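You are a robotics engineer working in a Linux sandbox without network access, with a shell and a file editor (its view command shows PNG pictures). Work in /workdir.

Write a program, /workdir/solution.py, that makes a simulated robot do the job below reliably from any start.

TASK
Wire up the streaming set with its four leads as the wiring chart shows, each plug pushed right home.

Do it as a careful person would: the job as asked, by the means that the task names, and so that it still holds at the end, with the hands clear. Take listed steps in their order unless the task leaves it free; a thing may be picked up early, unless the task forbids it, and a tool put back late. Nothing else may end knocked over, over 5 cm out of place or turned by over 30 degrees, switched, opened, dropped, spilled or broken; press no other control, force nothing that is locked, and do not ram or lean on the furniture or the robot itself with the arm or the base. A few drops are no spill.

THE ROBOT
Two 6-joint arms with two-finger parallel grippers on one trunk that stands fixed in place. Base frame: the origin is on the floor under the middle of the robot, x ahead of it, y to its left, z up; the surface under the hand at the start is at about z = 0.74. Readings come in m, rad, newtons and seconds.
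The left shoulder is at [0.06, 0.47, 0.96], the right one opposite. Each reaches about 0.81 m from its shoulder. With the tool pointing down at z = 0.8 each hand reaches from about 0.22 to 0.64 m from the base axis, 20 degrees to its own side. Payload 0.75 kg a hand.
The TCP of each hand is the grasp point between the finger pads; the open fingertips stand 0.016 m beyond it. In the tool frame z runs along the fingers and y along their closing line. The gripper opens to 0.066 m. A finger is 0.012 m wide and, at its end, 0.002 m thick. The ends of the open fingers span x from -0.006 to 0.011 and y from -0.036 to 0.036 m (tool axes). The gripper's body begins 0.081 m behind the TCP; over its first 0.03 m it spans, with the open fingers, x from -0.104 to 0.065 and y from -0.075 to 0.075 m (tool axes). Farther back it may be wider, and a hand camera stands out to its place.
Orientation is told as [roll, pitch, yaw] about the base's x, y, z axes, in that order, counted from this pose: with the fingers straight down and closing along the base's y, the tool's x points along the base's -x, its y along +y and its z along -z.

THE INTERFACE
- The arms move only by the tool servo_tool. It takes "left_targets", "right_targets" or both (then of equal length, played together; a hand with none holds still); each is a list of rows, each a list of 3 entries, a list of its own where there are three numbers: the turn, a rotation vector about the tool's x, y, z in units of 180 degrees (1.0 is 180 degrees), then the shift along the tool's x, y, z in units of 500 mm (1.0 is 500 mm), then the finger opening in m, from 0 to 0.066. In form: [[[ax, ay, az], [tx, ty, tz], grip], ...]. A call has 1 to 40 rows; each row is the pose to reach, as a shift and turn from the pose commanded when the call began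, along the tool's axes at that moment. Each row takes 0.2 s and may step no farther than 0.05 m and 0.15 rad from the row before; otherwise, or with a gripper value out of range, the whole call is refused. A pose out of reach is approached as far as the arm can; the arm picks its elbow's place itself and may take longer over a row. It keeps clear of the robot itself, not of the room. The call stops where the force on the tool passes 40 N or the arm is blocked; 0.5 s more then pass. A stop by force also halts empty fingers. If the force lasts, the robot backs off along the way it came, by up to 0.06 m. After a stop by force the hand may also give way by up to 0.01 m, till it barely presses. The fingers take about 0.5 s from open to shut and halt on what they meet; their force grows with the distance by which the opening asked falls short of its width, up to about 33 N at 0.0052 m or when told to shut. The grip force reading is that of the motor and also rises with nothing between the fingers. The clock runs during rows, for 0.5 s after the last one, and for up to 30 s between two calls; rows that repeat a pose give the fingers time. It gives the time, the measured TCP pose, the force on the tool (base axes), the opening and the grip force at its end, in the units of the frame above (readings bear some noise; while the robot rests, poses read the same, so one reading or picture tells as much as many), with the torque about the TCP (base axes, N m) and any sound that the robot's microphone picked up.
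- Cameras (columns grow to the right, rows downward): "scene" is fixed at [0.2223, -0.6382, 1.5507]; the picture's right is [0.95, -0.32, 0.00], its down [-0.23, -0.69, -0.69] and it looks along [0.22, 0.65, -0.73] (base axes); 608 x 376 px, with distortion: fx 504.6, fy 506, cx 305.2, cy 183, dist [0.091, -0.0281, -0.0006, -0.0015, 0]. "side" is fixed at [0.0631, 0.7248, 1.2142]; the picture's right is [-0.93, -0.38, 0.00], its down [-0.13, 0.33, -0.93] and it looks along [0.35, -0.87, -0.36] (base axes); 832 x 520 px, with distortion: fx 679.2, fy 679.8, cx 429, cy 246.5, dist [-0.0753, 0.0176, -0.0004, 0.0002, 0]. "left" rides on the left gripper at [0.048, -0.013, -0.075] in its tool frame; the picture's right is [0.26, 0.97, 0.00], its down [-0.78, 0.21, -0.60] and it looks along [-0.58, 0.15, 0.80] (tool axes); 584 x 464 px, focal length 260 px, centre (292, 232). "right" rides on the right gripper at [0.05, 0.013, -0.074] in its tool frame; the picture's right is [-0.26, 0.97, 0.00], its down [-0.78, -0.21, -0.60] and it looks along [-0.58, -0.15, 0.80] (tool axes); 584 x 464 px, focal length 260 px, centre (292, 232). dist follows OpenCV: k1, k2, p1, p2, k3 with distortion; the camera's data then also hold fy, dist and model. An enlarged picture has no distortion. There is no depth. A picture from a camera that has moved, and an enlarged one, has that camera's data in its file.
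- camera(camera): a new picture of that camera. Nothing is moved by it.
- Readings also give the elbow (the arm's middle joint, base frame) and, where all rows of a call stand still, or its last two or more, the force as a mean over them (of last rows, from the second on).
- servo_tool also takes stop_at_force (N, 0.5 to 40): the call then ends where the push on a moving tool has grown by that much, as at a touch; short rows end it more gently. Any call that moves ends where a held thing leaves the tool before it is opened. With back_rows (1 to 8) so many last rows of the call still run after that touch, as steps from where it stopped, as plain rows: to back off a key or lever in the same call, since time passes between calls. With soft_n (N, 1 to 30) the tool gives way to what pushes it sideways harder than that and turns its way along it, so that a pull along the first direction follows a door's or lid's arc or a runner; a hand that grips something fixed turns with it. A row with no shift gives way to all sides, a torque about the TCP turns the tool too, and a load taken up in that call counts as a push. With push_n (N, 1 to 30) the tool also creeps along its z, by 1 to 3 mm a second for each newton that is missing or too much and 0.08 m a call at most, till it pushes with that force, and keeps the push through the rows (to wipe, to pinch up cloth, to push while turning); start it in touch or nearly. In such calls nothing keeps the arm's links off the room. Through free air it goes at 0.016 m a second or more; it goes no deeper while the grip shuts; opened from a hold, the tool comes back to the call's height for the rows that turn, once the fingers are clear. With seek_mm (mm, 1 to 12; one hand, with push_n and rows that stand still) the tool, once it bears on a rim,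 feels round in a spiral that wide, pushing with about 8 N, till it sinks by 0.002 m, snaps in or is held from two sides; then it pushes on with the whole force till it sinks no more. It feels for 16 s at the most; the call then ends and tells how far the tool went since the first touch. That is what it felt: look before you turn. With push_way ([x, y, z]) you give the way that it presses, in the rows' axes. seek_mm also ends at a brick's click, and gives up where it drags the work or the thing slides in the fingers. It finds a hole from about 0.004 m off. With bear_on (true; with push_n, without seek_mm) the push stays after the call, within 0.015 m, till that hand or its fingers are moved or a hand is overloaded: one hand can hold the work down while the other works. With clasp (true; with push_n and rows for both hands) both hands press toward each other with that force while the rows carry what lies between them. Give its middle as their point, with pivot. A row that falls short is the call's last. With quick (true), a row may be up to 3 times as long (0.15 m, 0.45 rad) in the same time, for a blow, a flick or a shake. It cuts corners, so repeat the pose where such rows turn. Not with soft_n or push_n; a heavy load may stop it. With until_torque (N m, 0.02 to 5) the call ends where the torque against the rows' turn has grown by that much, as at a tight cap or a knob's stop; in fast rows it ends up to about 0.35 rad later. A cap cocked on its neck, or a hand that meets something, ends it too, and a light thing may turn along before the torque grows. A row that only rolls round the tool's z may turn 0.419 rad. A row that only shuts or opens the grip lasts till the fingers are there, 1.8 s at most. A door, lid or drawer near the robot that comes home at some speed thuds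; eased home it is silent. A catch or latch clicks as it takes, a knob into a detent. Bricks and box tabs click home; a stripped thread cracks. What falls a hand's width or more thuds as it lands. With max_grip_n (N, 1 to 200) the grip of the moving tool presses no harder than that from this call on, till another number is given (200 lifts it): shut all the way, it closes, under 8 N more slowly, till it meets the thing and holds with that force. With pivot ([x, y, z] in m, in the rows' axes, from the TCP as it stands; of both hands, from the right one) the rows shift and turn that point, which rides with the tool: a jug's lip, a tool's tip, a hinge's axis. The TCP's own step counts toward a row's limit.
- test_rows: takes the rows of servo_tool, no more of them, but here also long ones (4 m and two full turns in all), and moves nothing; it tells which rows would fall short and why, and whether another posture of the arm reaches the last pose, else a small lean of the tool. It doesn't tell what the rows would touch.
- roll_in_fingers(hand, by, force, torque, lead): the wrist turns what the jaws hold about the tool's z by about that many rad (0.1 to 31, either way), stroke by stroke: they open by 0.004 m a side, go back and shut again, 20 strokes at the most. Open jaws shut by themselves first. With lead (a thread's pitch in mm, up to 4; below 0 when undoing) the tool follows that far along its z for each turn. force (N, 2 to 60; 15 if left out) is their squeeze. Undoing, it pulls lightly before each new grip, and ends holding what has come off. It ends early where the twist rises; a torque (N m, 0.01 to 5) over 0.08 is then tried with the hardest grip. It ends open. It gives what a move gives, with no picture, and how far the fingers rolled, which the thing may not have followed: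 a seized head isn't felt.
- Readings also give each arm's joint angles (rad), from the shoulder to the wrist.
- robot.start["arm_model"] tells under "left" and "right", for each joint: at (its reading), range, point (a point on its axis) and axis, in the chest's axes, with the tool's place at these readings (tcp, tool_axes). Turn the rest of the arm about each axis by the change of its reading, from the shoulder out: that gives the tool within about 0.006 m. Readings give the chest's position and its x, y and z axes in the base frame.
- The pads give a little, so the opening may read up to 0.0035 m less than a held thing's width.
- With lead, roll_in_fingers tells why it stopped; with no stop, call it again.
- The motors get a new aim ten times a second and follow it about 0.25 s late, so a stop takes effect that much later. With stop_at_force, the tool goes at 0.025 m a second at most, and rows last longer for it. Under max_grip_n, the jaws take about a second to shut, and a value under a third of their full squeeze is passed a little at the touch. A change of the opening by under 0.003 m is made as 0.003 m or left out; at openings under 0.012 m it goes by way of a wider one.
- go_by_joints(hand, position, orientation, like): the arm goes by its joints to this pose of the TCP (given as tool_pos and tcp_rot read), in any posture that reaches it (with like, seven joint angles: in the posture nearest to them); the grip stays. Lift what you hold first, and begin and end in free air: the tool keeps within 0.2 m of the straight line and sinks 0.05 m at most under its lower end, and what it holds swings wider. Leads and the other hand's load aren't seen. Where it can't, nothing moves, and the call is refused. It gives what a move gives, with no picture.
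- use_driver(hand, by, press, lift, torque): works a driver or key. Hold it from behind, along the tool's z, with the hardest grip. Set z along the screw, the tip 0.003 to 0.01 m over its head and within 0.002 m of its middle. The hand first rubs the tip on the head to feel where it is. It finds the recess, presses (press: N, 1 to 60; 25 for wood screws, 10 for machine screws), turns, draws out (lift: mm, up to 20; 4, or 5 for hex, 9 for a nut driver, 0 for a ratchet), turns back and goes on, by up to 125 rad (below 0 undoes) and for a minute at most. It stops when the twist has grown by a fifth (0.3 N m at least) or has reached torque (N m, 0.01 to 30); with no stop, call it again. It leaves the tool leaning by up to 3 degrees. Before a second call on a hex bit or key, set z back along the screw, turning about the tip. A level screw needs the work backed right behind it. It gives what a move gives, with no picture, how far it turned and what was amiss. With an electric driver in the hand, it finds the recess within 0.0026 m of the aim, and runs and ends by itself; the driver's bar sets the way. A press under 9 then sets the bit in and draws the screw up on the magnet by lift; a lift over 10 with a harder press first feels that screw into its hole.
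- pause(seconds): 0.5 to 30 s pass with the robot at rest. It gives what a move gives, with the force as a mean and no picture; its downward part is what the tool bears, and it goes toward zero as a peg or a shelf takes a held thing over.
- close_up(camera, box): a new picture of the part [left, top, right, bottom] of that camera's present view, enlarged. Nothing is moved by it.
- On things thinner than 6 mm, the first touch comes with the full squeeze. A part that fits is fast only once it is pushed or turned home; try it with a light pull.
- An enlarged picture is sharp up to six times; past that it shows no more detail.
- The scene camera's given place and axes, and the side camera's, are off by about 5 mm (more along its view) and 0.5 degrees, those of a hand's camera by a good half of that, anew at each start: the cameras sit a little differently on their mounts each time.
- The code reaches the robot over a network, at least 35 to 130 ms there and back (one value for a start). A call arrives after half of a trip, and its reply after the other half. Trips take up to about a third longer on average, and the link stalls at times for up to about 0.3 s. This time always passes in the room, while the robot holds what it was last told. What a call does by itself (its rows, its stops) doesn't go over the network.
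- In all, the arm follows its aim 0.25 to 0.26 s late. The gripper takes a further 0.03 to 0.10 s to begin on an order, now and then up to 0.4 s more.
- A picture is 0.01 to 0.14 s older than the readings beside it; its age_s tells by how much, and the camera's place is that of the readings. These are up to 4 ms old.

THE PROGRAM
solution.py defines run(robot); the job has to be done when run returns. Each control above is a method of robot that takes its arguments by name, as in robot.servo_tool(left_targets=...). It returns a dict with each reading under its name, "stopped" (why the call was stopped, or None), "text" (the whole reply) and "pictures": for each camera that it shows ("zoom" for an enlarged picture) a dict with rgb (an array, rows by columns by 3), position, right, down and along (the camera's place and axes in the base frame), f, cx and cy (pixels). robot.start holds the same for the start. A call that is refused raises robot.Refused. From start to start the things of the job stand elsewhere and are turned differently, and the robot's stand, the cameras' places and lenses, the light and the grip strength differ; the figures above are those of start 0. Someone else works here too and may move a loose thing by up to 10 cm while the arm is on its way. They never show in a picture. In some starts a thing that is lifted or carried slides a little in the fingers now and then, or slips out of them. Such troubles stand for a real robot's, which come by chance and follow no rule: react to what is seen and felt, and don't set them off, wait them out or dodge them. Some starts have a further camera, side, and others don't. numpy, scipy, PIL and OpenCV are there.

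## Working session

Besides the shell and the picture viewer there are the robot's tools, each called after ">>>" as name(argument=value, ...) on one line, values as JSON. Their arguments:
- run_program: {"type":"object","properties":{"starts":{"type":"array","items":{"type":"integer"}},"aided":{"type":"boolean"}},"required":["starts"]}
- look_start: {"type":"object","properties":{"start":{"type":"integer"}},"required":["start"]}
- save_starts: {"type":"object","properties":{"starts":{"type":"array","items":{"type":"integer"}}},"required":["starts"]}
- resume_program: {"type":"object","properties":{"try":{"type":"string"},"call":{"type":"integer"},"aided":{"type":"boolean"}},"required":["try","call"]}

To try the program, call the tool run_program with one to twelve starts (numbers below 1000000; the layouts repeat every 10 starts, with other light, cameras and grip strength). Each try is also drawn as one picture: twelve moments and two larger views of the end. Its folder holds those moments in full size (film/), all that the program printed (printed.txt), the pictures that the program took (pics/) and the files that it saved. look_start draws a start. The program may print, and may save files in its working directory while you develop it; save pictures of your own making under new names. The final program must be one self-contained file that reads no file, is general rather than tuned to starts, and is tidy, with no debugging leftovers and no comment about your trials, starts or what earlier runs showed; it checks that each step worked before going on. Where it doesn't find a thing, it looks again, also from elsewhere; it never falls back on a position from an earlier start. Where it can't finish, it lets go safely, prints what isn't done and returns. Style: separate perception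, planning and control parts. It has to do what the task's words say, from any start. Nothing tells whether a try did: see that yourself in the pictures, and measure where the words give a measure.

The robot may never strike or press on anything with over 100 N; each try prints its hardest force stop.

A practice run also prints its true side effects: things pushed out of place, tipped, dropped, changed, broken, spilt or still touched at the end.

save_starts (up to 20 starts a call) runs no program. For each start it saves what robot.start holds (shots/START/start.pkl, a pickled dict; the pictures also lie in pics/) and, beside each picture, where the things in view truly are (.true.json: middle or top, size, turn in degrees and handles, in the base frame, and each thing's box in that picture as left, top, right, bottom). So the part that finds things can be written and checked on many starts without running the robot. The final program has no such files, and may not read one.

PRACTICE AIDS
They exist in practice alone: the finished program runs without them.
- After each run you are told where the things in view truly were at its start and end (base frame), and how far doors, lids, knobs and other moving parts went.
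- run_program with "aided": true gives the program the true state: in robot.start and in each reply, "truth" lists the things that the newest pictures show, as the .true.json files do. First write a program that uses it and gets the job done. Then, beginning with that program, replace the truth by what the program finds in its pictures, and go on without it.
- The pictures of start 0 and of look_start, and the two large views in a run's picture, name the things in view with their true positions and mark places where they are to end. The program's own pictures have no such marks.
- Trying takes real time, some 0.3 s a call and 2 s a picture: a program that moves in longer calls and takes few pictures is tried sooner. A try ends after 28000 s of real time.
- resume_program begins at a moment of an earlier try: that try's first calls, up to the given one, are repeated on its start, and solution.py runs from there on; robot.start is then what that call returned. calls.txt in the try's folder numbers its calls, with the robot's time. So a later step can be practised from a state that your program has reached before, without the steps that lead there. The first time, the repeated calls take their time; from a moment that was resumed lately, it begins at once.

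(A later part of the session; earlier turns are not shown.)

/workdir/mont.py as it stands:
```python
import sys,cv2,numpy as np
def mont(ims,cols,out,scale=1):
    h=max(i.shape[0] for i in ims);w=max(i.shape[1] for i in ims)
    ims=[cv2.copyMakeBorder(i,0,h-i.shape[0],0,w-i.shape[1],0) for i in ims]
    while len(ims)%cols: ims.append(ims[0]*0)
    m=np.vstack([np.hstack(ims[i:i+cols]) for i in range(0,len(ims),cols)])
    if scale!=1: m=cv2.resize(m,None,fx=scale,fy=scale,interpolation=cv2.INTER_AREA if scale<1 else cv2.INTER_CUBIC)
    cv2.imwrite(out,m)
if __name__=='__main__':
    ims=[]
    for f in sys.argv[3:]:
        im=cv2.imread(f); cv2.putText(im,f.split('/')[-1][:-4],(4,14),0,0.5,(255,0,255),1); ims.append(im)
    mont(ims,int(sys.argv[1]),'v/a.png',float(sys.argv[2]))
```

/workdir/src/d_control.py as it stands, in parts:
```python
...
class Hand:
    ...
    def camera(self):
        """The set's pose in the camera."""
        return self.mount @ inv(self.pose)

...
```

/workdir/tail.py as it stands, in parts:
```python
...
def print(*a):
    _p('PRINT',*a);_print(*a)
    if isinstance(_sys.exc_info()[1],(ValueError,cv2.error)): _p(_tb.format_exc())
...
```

View /workdir/v/s1.png

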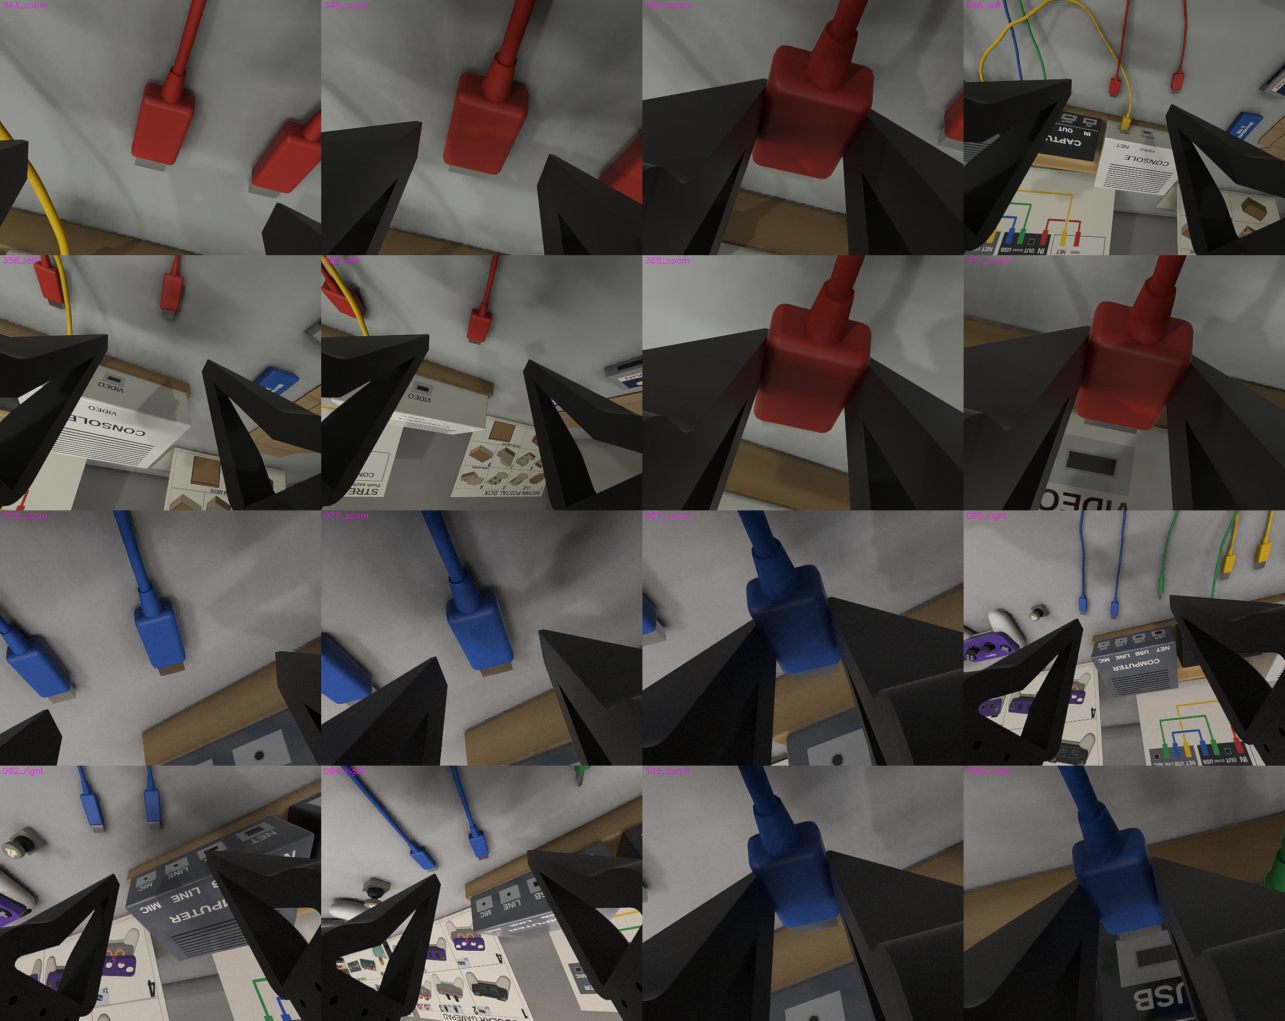

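```bash
cd /workdir; p() { d=runs/035_start$1/pics; shift; for n in "$@"; do ls $d/$(printf %03d $n)_*.png; done; }; python mont.py 4 0.55 $(p 771237 246 247 249 254 300 301 303 307) $(p 205579 28 30 35 37 38 51 194 201); cp v/a.png v/s2.png
```

```text
(no output)
```

View /workdir/v/s2.png

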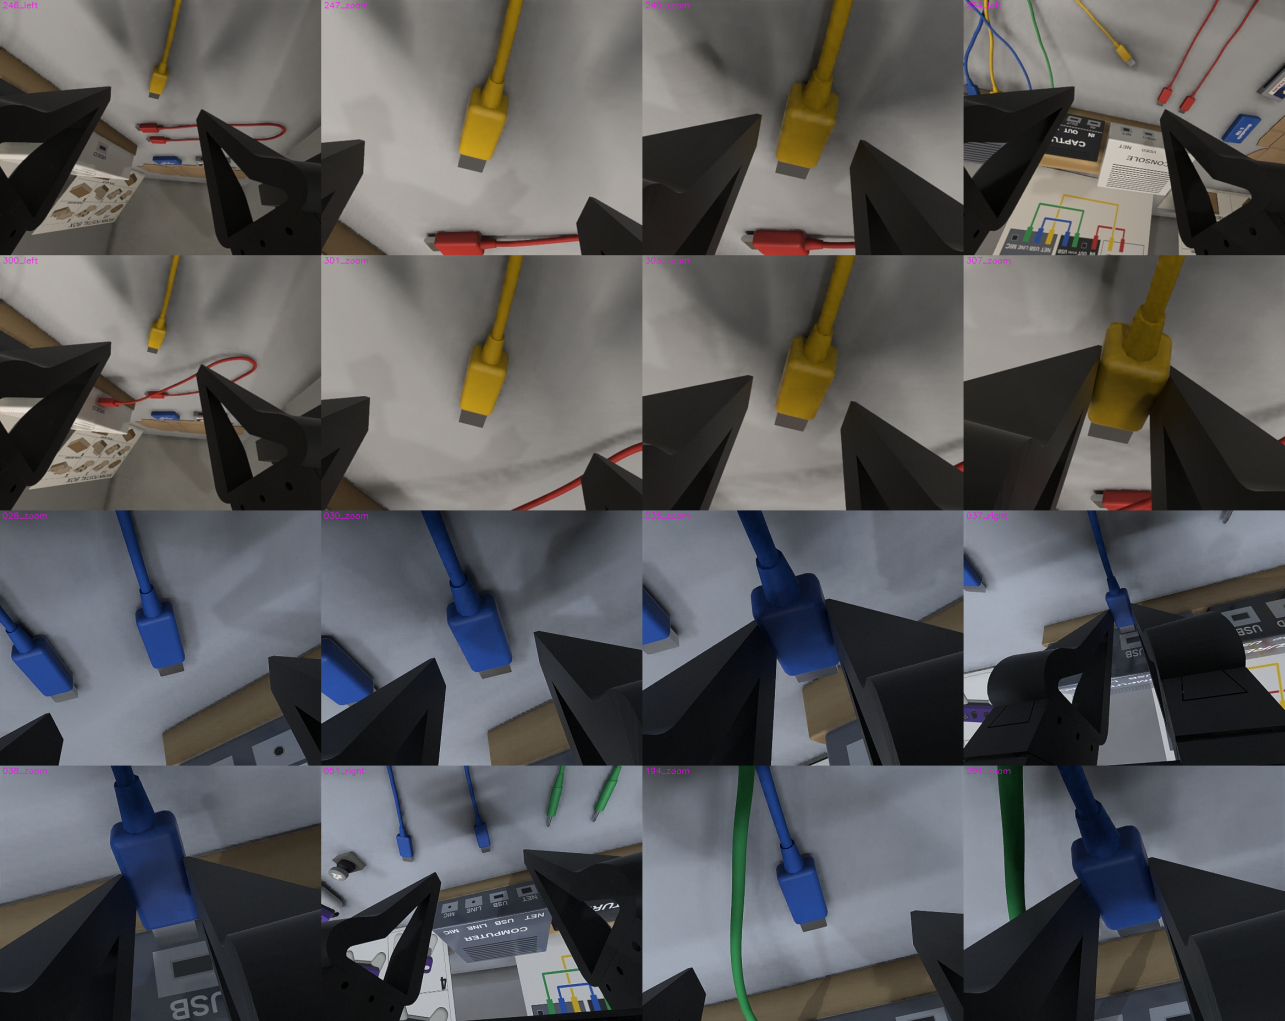

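```bash
cd /workdir; python - <<'E'
import glob,os
d='runs/035_start771237'
pics=[os.path.basename(f) for f in sorted(glob.glob(d+'/pics/*.png')) if '/000_' not in f]
calls=[l.split() for l in open(d+'/calls.txt')]
pc=[c for c in calls if c[3] in('camera','close_up')]
print(len(pics),len(pc))
for p,c in zip(pics,pc):
    if 243<int(p[:3])<257 or 297<int(p[:3])<308: print(p,c)
i=int([c for p,c in zip(pics,pc) if p.startswith('249')][0][0])
print(calls[i-3:i+7])
E
cat res.py | head -30; cat tail.py
```

```text
155 155
244_left.png ['214', '208.7', 's', 'camera']
246_left.png ['216', '211.6', 's', 'camera']
247_zoom.png ['217', '211.8', 's', 'close_up']
249_zoom.png ['219', '213.6', 's', 'close_up']
254_left.png ['223', '220.3', 's', 'camera']
256_left.png ['225', '222.9', 's', 'camera']
298_left.png ['264', '257.1', 's', 'camera']
300_left.png ['266', '259.8', 's', 'camera']
301_zoom.png ['267', '260.2', 's', 'close_up']
303_zoom.png ['269', '262.0', 's', 'close_up']
307_zoom.png ['273', '266.9', 's', 'close_up']
[['217', '211.8', 's', 'close_up'], ['218', '213.4', 's', 'servo_tool'], ['219', '213.6', 's', 'close_up'], ['220', '215.2', 's', 'servo_tool'], ['221', '217.0', 's', 'servo_tool'], ['222', '220.2', 's', 'servo_tool'], ['223', '220.3', 's', 'camera'], ['224', '222.8', 's', 'servo_tool'], ['225', '222.9', 's', 'camera'], ['226', '224.7', 's', 'servo_tool']]
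def _resume(cases,more=1200):
    def go(robot):
        best=None
        for run,call in cases:
            L=_pk.load(open(f'/workdir/runs/{run}/out.pkl','rb'));t=[l[2]['time_s'] for l in L[:call+1] if 'time_s' in l[2]][-1]
            t0=robot.start.get('time_s') or robot.pause(seconds=0.5)['time_s']
            if best is None or abs(t-t0)<best[0]: best=(abs(t-t0),run,call,L[0])
        _,run,call,first=best;_p('RESUME',best[:3]);del L
        w=_load(run,call,robot);rep=robot.pause(seconds=0.5)
        Wiring.MOST_SECONDS=rep['time_s']+more
        w.__dict__.setdefault('unfound',0);w.bench.__dict__.setdefault('checked',False)
        for h in w.hands:
            h.__dict__.setdefault('snag',None);h.__dict__.setdefault('contradictions',0)
            p=first[2]['pictures'][h.arm.side];h.lens={**p,'rgb':cv2.imdecode(p['rgb'],1)};h.arm.read(rep)
        w.work()
    return lambda robot:_guarded(go,robot)


# ---------------- development only ----------------
import sys as _sys, pickle as _pk, io as _io, os as _os, time as _time, traceback as _tb
from scipy.spatial.transform import Rotation as _R
np.set_printoptions(suppress=True,precision=1,linewidth=220)
def _show(T): return np.r_[T[:3,3]*1000,_R.from_matrix(T[:3,:3]).as_euler('xyz',degrees=True)]
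_LOG=[];_NOTES=[];_STATE={'t':0};_SNAPS={};_VIEWS=[]
def _p(*a): _NOTES.append(' '.join(str(x) for x in (f"[{len(_LOG)-1} {_STATE['t']:.0f}s]",*a)))
class _Rec:
    def __init__(s,r):
        s._r=r;s.start=r.start;s.Refused=r.Refused;_LOG.append(('start',{},s._pack(r.start)))
    def _pack(s,rep):
        rep=dict(rep);rep['pictures']={k:{**p,'rgb':cv2.imencode('.png',p['rgb'])[1]} for k,p in (rep.get('pictures') or {}).items() if k!='scene' and k!='side'};return rep
    def __getattr__(s,n):
        def f(**k):
            rep=getattr(s._r,n)(**k);_LOG.append((n,k,s._pack(rep)));_STATE['t']=rep.get('time_s',_STATE['t'])
            x=[l for l in rep['text'].split('\n') if l.startswith(('heard','stopped','the '))]
            if x: _p('   >>',x)
            return rep
        return f
class _Pk(_pk.Pickler):
    def persistent_id(s,o):
        if isinstance(o,_Rec): return 'robot'
        if isinstance(o,type) and globals().get(o.__name__) is o and o is not Counter: return o.__name__
def _snap(w):
    b=_io.BytesIO();e=[h.eases for h in w.hands];l=[h.lens for h in w.hands];r=[h.arm.reply for h in w.hands]
    for h in w.hands: h.eases={};h.lens={**h.lens,'rgb':np.broadcast_to(np.uint8(0),h.lens['rgb'].shape)[...,:0]};h.arm.reply={}
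    _Pk(b).dump(w);_SNAPS[len(_LOG)-1]=b.getvalue()
    for h,x,y,z in zip(w.hands,e,l,r): h.eases=x;h.lens=y;h.arm.reply=z
def _load(run,call,robot):
    class U(_pk.Unpickler):
        def persistent_load(s,n): return robot if n=='robot' else globals()[n]
    return U(_io.BytesIO(_pk.load(open(f'/workdir/runs/{run}/snaps.pkl','rb'))[call])).load()
def _wrap(owner,name,after,before=None):
    g=globals() if owner is None else None
    f=g[name] if g else getattr(owner,name)
    def w(*a,**k):
        if before: before(*a,**k)
        r=f(*a,**k)
        if after: after(r,*a,**k)
        return r
    if g: g[name]=w
    else: setattr(owner,name,w)
def _pl(ps): return ' '.join(f"{p.kind[0]}({middle_of(p)[0]*1e3:.0f},{middle_of(p)[1]*1e3:.0f},{heading(p.pose)/DEG:.0f}{'' if middle_of(p)[2]<-0.039 else f'^{middle_of(p)[2]*1e3:.0f}:{_show(p.pose)[4]:.0f}'}|{p.share:.2f})" for p in ps)
def _F(h): return h.arm.reply[h.arm.side+'_wrist_force']
_wrap(Hand,'go',lambda r,h,*P,**k:_p('  go',h.arm.side,_show(P[-1]@FINGERS_DOWN),'err',_show(h.pose@FINGERS_DOWN)-_show(P[-1]@FINGERS_DOWN),'F',_F(h),'q',h.arm.joints[[2,4]].round(2).tolist()))
_wrap(Hand,'set_grip',lambda r,h,*a,**k:_p('  grip',round(a[0],4),h.arm.gap,h.arm.reply[h.arm.side+'_grasp_force'],_show(h.pose@FINGERS_DOWN)))
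def _nudge(r,h,shift,force=0,*a,**k):
    i=_STATE['ins'];_p('  nudge',np.array(shift)*1e3,force,'tip',i.tip*1e3,_show(i.hold.pose)[3:],'F',_F(h),'pinch',i.offset(i.hold.pinch)[1:]*1e3,round(i.hold.pinch[0]*1e3,1))
_wrap(Hand,'nudge',_nudge)
_wrap(Insertion,'line_up',None,lambda i:_STATE.update(ins=i))
_wrap(Insertion,'withdraw',None,lambda i:_p(' WITHDRAW'))
_wrap(Wiring,'plug_in',None,lambda w,s:(_STATE.update(socket=s),_snap(w),_p(' ENTER',s.name)))
_wrap(Insertion,'press',lambda r,i,*a:_p(' PRESSED',r,i.snapped),lambda i,*a:(_STATE.update(ins=i),_p(' PRESS',i.tip*1e3)))
_wrap(Wiring,'put_back',None,lambda w:_p('PUT BACK'))
_wrap(Wiring,'push_again',None,lambda w,s:(_STATE.update(socket=s),_p('PUSH AGAIN',s.name)))
_wrap(Wiring,'step',None,lambda w:(_STATE.update(w=w),_snap(w)))
_wrap(Wiring,'observe',lambda r,w,*a,**k:_p('  loose',_pl(w.bench.loose)))
_wrap(None,'fit_fingers',lambda r,v,g,P:_p('  fingers',round(r.share,2),_show(inv(P)@r.pose)))
_wrap(None,'find_plugs',lambda r,*a:_p('  plugs',_pl(r)))
_wrap(None,'stand_off',lambda r,v,c,s:_p(' STANDOFF',s.name,r and round(r*1e3,1),round(_STATE['best'].share,2),_show(inv(c@seat_of(s))@_STATE['best'].pose)))
_wrap(None,'plan_job',lambda j,*a:_p('JOB',j and (j.socket.name if j.place is None else ('MOVE',_show(j.place)),j.grasp.hand.arm.side,_show(j.grasp.pose@FINGERS_DOWN)[[0,4]],round(j.grasp.opening*1e3),_pl([j.plug])),f"cpu {_time.process_time()-_STATE['cpu']:.1f}"),lambda *a:_STATE.update(cpu=_time.process_time()))
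def _cords(c,sights,plug):
    _STATE.setdefault('cords',[]).append((len(_LOG)-1,plug.kind,plug.pose,c,[cam for v,cam in sights]));_p('  cords',len(c))
_wrap(None,'find_cords',_cords)
def _out(w,plug,grasp,*a):
    d=np.linalg.norm(way_out(plug,grasp.pose,w.bench.cords_round(plug)))
    if d>1e-4: _p(' WAYOUT',round(d*1e3))
_wrap(Wiring,'close_on',None,_out)
def _locate(h,view,search=False,_f=Hand.locate):
    H=h.pose;r=_f(h,view,search);_p('  locate',r,_STATE['set'],_show(h.pose@FINGERS_DOWN)-_show(H@FINGERS_DOWN));return r
Hand.locate=_locate
_wrap(None,'fit_set',lambda r,*a:_STATE.update(set=(round(float(r.share),2),int(r.count))))
_wrap(None,'find_set',lambda r,*a:_STATE.update(set=('find',round(float(r.share),2),int(r.count))))
_wrap(None,'best_plug_fit',lambda r,*a,**k:_STATE.update(best=r))
def _measure(o,_f=Hold.measure):
    held=o.held;r=_f(o);_VIEWS.append((len(_LOG)-1,o.kind,o.hand.camera,o.hand.mount,o.held,o.hand.arm.gap,o.hand.cast,_STATE.get('socket') and _STATE['socket'].name))
    _p('  held',round(_STATE['best'].share,2),_show(inv(held)@o.held),'in set',_show(o.pose));return r
Hold.measure=_measure
_print=print
def print(*a):
    _p('PRINT',*a);_print(*a)
    if isinstance(_sys.exc_info()[1],(ValueError,cv2.error)): _p(_tb.format_exc())
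def _guarded(f,robot):
    t=_time.time()
    try: f(_Rec(robot))
    except Exception: _p(_tb.format_exc());raise
    finally:
        _p('real',round(_time.time()-t),'cpu',round(_time.process_time()))
        _pk.dump(_LOG,open('out.pkl','wb'));_pk.dump(_SNAPS,open('snaps.pkl','wb'));_pk.dump(_VIEWS,open('views.pkl','wb'));_pk.dump(_STATE.get('cords'),open('cords.pkl','wb'));open('notes.txt','w').write('\n'.join(_NOTES)+'\n')
_run=run
def run(robot): _guarded(_run,robot)
_wrap(Wiring,'brush',None,lambda w,p:_p('BRUSH',_pl([p])))
_wrap(Hand,'get_free',None,lambda h:_p('GETFREE',h.snag))
```

```bash
cd /workdir; cat > solution.py <<'E'
def run(robot):
    print(robot.start["text"])
    for c in ("scene", "left"):
        robot.camera(camera=c)
    try:
        robot.camera(camera="side")
    except robot.Refused:
        pass
    print(robot.pause(seconds=1)["text"])
E
echo ok
```

```text
ok
```

>>> resume_program(try="035_start771237", call=220)

```text
start 771237: the program ran to its end; ended at 217 s after 4 calls; force stops 0; side effects: none; picture: runs/036_start771237/film.png
truly, at the start (base frame, m): video lead middle [0.3, 0.189, 0.743]; video plug middle [0.423, 0.205, 0.745], turned -96.0 degrees; video plug middle [0.417, 0.149, 0.745], turned -96.0 degrees; network lead middle [0.272, -0.042, 0.743]; network plug middle [0.359, 0.048, 0.746], turned -57.0 degrees; network plug middle [0.39, 0.0, 0.746], turned -57.0 degrees; sound lead middle [0.318, -0.152, 0.743]; sound plug middle [0.422, -0.082, 0.745], turned -69.0 degrees; sound plug middle [0.442, -0.135, 0.745], turned -69.0 degrees; usb lead middle [0.304, -0.295, 0.743]; usb plug middle [0.412, -0.235, 0.745], turned -74.0 degrees; usb plug middle [0.427, -0.288, 0.745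], turned -74.0 degrees; worn stick module middle [0.405, -0.39, 0.757], turned -90.0 degrees; game cartridge middle [0.325, 0.365, 0.748], turned -6.0 degrees; portable drive middle [0.455, 0.365, 0.748], turned 5.0 degrees
truly, at the end (base frame, m): video lead middle [0.3, 0.189, 0.743]; video plug middle [0.423, 0.205, 0.745], turned -96.0 degrees; video plug middle [0.417, 0.149, 0.745], turned -96.0 degrees; network lead middle [0.331, -0.109, 0.754]; network plug middle [0.361, 0.047, 0.746], turned -34.0 degrees; network plug middle [0.482, -0.16, 0.787], turned -90.0 degrees; sound lead middle [0.369, -0.148, 0.766]; sound plug middle [0.483, -0.062, 0.787], turned -90.0 degrees; sound plug middle [0.483, -0.238, 0.787], turned -90.0 degrees; usb lead middle [0.373, -0.164, 0.767]; usb plug middle [0.479, -0.2, 0.787], turned -90.0 degrees; usb plug middle [0.479, -0.1, 0.787], turned -90.0 degrees; worn stick module middle [0.405, -0.39, 0.757], turned -90.0 degrees; new stick module middle [0.439, -0.52, 0.775], turned -89.0 degrees; gamepad faceplate middle [0.445, -0.54, 0.776], turned -90.0 degrees; game cartridge middle [0.325, 0.365, 0.748], turned -6.0 degrees
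truly, parts that move: brown postal box right front ear turns from 90 (shut) to 0 (open) degrees: -0 at the start, -0 to -0 on the way, -0 at the end; brown postal box right side turns from 90 (shut) to 0 (open) degrees: 0 at the start, 0 to 0 on the way, 0 at the end
time_s: 215.2
left_tool_pos: [0.3566, 0.0425, 0.7661]
left_tcp_rot: [0.028, -0.452, 1.01]
left_wrist_force: [-2.9, 4.1, 1.8]
left_torque: [0.05, 0.01, 0.02]
left_finger_gap: 0.029
left_grasp_force: 0.1
left_joint angles: [1.103, 1.035, 0.0, 0.934, -0.37, 1.452, 2.215]
left_elbow: [0.1902, 0.2131, 1.0621]
right_tool_pos: [0.3222, -0.3338, 0.9858]
right_tcp_rot: [0.014, -0.009, 0.045]
right_wrist_force: [2.6, 1.0, -0.5]
right_torque: [0.0, -0.05, -0.06]
right_finger_gap: 0.0658
right_grasp_force: 0.0
right_joint angles: [0.473, -0.183, 0.0, 2.025, 0.009, 1.286, 0.424]
right_elbow: [0.0629, -0.468, 1.266]
left joints allow a turn about the tool's z of: [5.236, -0.698]
chest position: [-0.0001, 0.0, 0.9599]
chest axes: [[1.0, 0.0, 0.0], [0.0, 1.0, 0.0], [0.0, 0.0, 1.0]]
time_s: 217.1
left_tool_pos: [0.3568, 0.0426, 0.7658]
left_tcp_rot: [0.028, -0.452, 1.01]
left_wrist_force: [-2.5, 3.8, 2.2]
left_mean force: [-2.39, 3.65, 1.74]
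left_torque: [0.02, 0.03, 0.0]
left_finger_gap: 0.029
left_grasp_force: 0.1
left_joint angles: [1.103, 1.035, 0.0, 0.934, -0.37, 1.45, 2.215]
left_elbow: [0.1902, 0.2131, 1.0621]
right_tool_pos: [0.322, -0.3339, 0.9858]
right_tcp_rot: [0.014, -0.009, 0.045]
right_wrist_force: [2.5, 1.7, -0.7]
right_mean force: [2.58, 1.89, -0.03]
right_torque: [0.0, -0.07, -0.05]
right_finger_gap: 0.0658
right_grasp_force: 0.0
right_joint angles: [0.473, -0.183, 0.0, 2.026, 0.009, 1.286, 0.424]
right_elbow: [0.0629, -0.468, 1.266]
chest position: [-0.0001, 0.0, 0.9599]
chest axes: [[1.0, 0.0, 0.0], [0.0, 1.0, 0.0], [0.0, 0.0, 1.0]]
```

```bash
cd /workdir; cp old/final_candidate.py solution.py; md5sum solution.py; ls -d runs/036*; ls runs/036*/pics | tail
```

```text
68e5c90a67ec36a90d96dff31865048d  solution.py
runs/036_start771237
252_scene.json
252_scene.png
253_left.json
253_left.png
254_side.json
254_side.png
```

```bash
cd /workdir; python mont.py 2 0.8 runs/036_start771237/pics/25[234]_*.png
```

```text
(no output)
```

View /workdir/v/a.png

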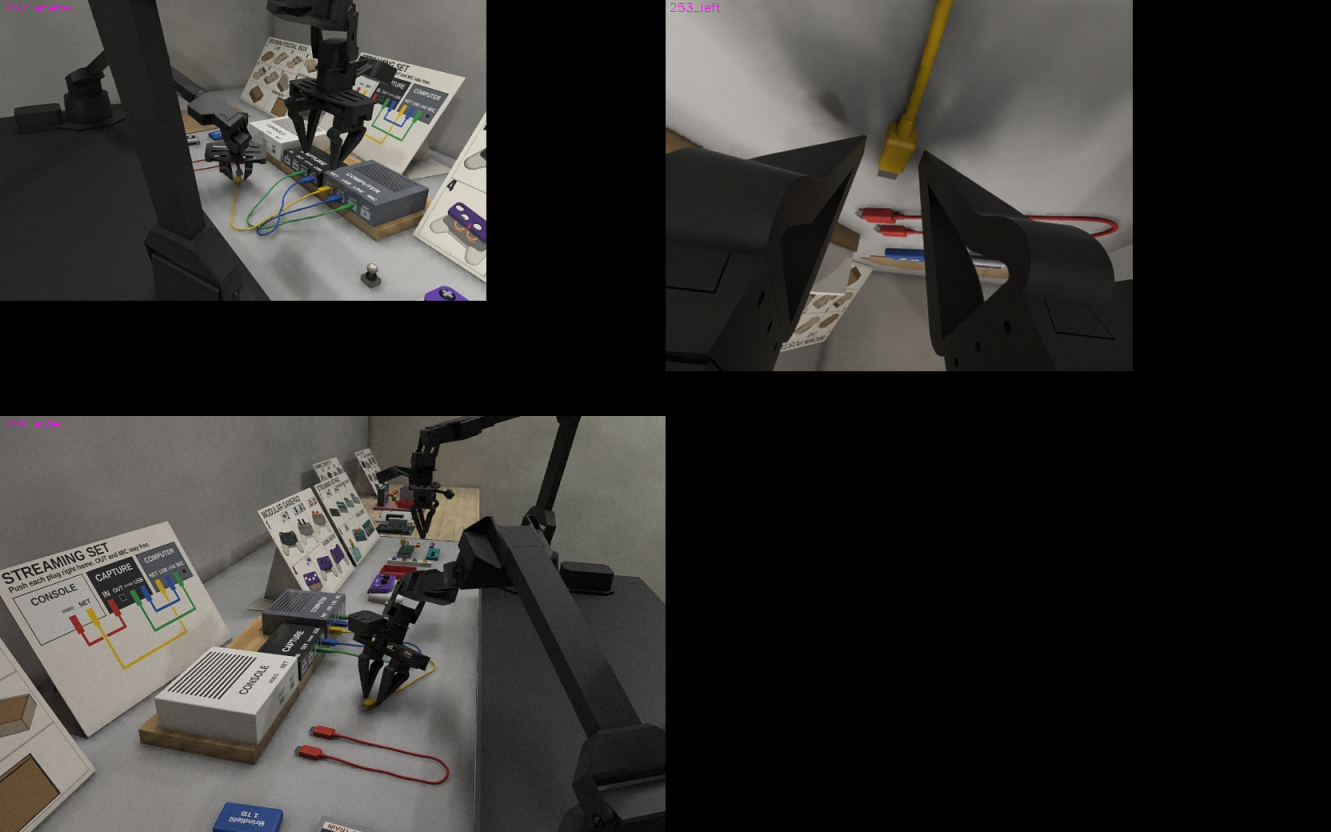

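```bash
cd /workdir; cmp solution.py runs/035_start205579/solution.py && cmp solution.py runs/034_start170/solution.py && echo "identical to the tested file"; python -c "import solution; print('ok')"
```

```text
identical to the tested file
ok
```

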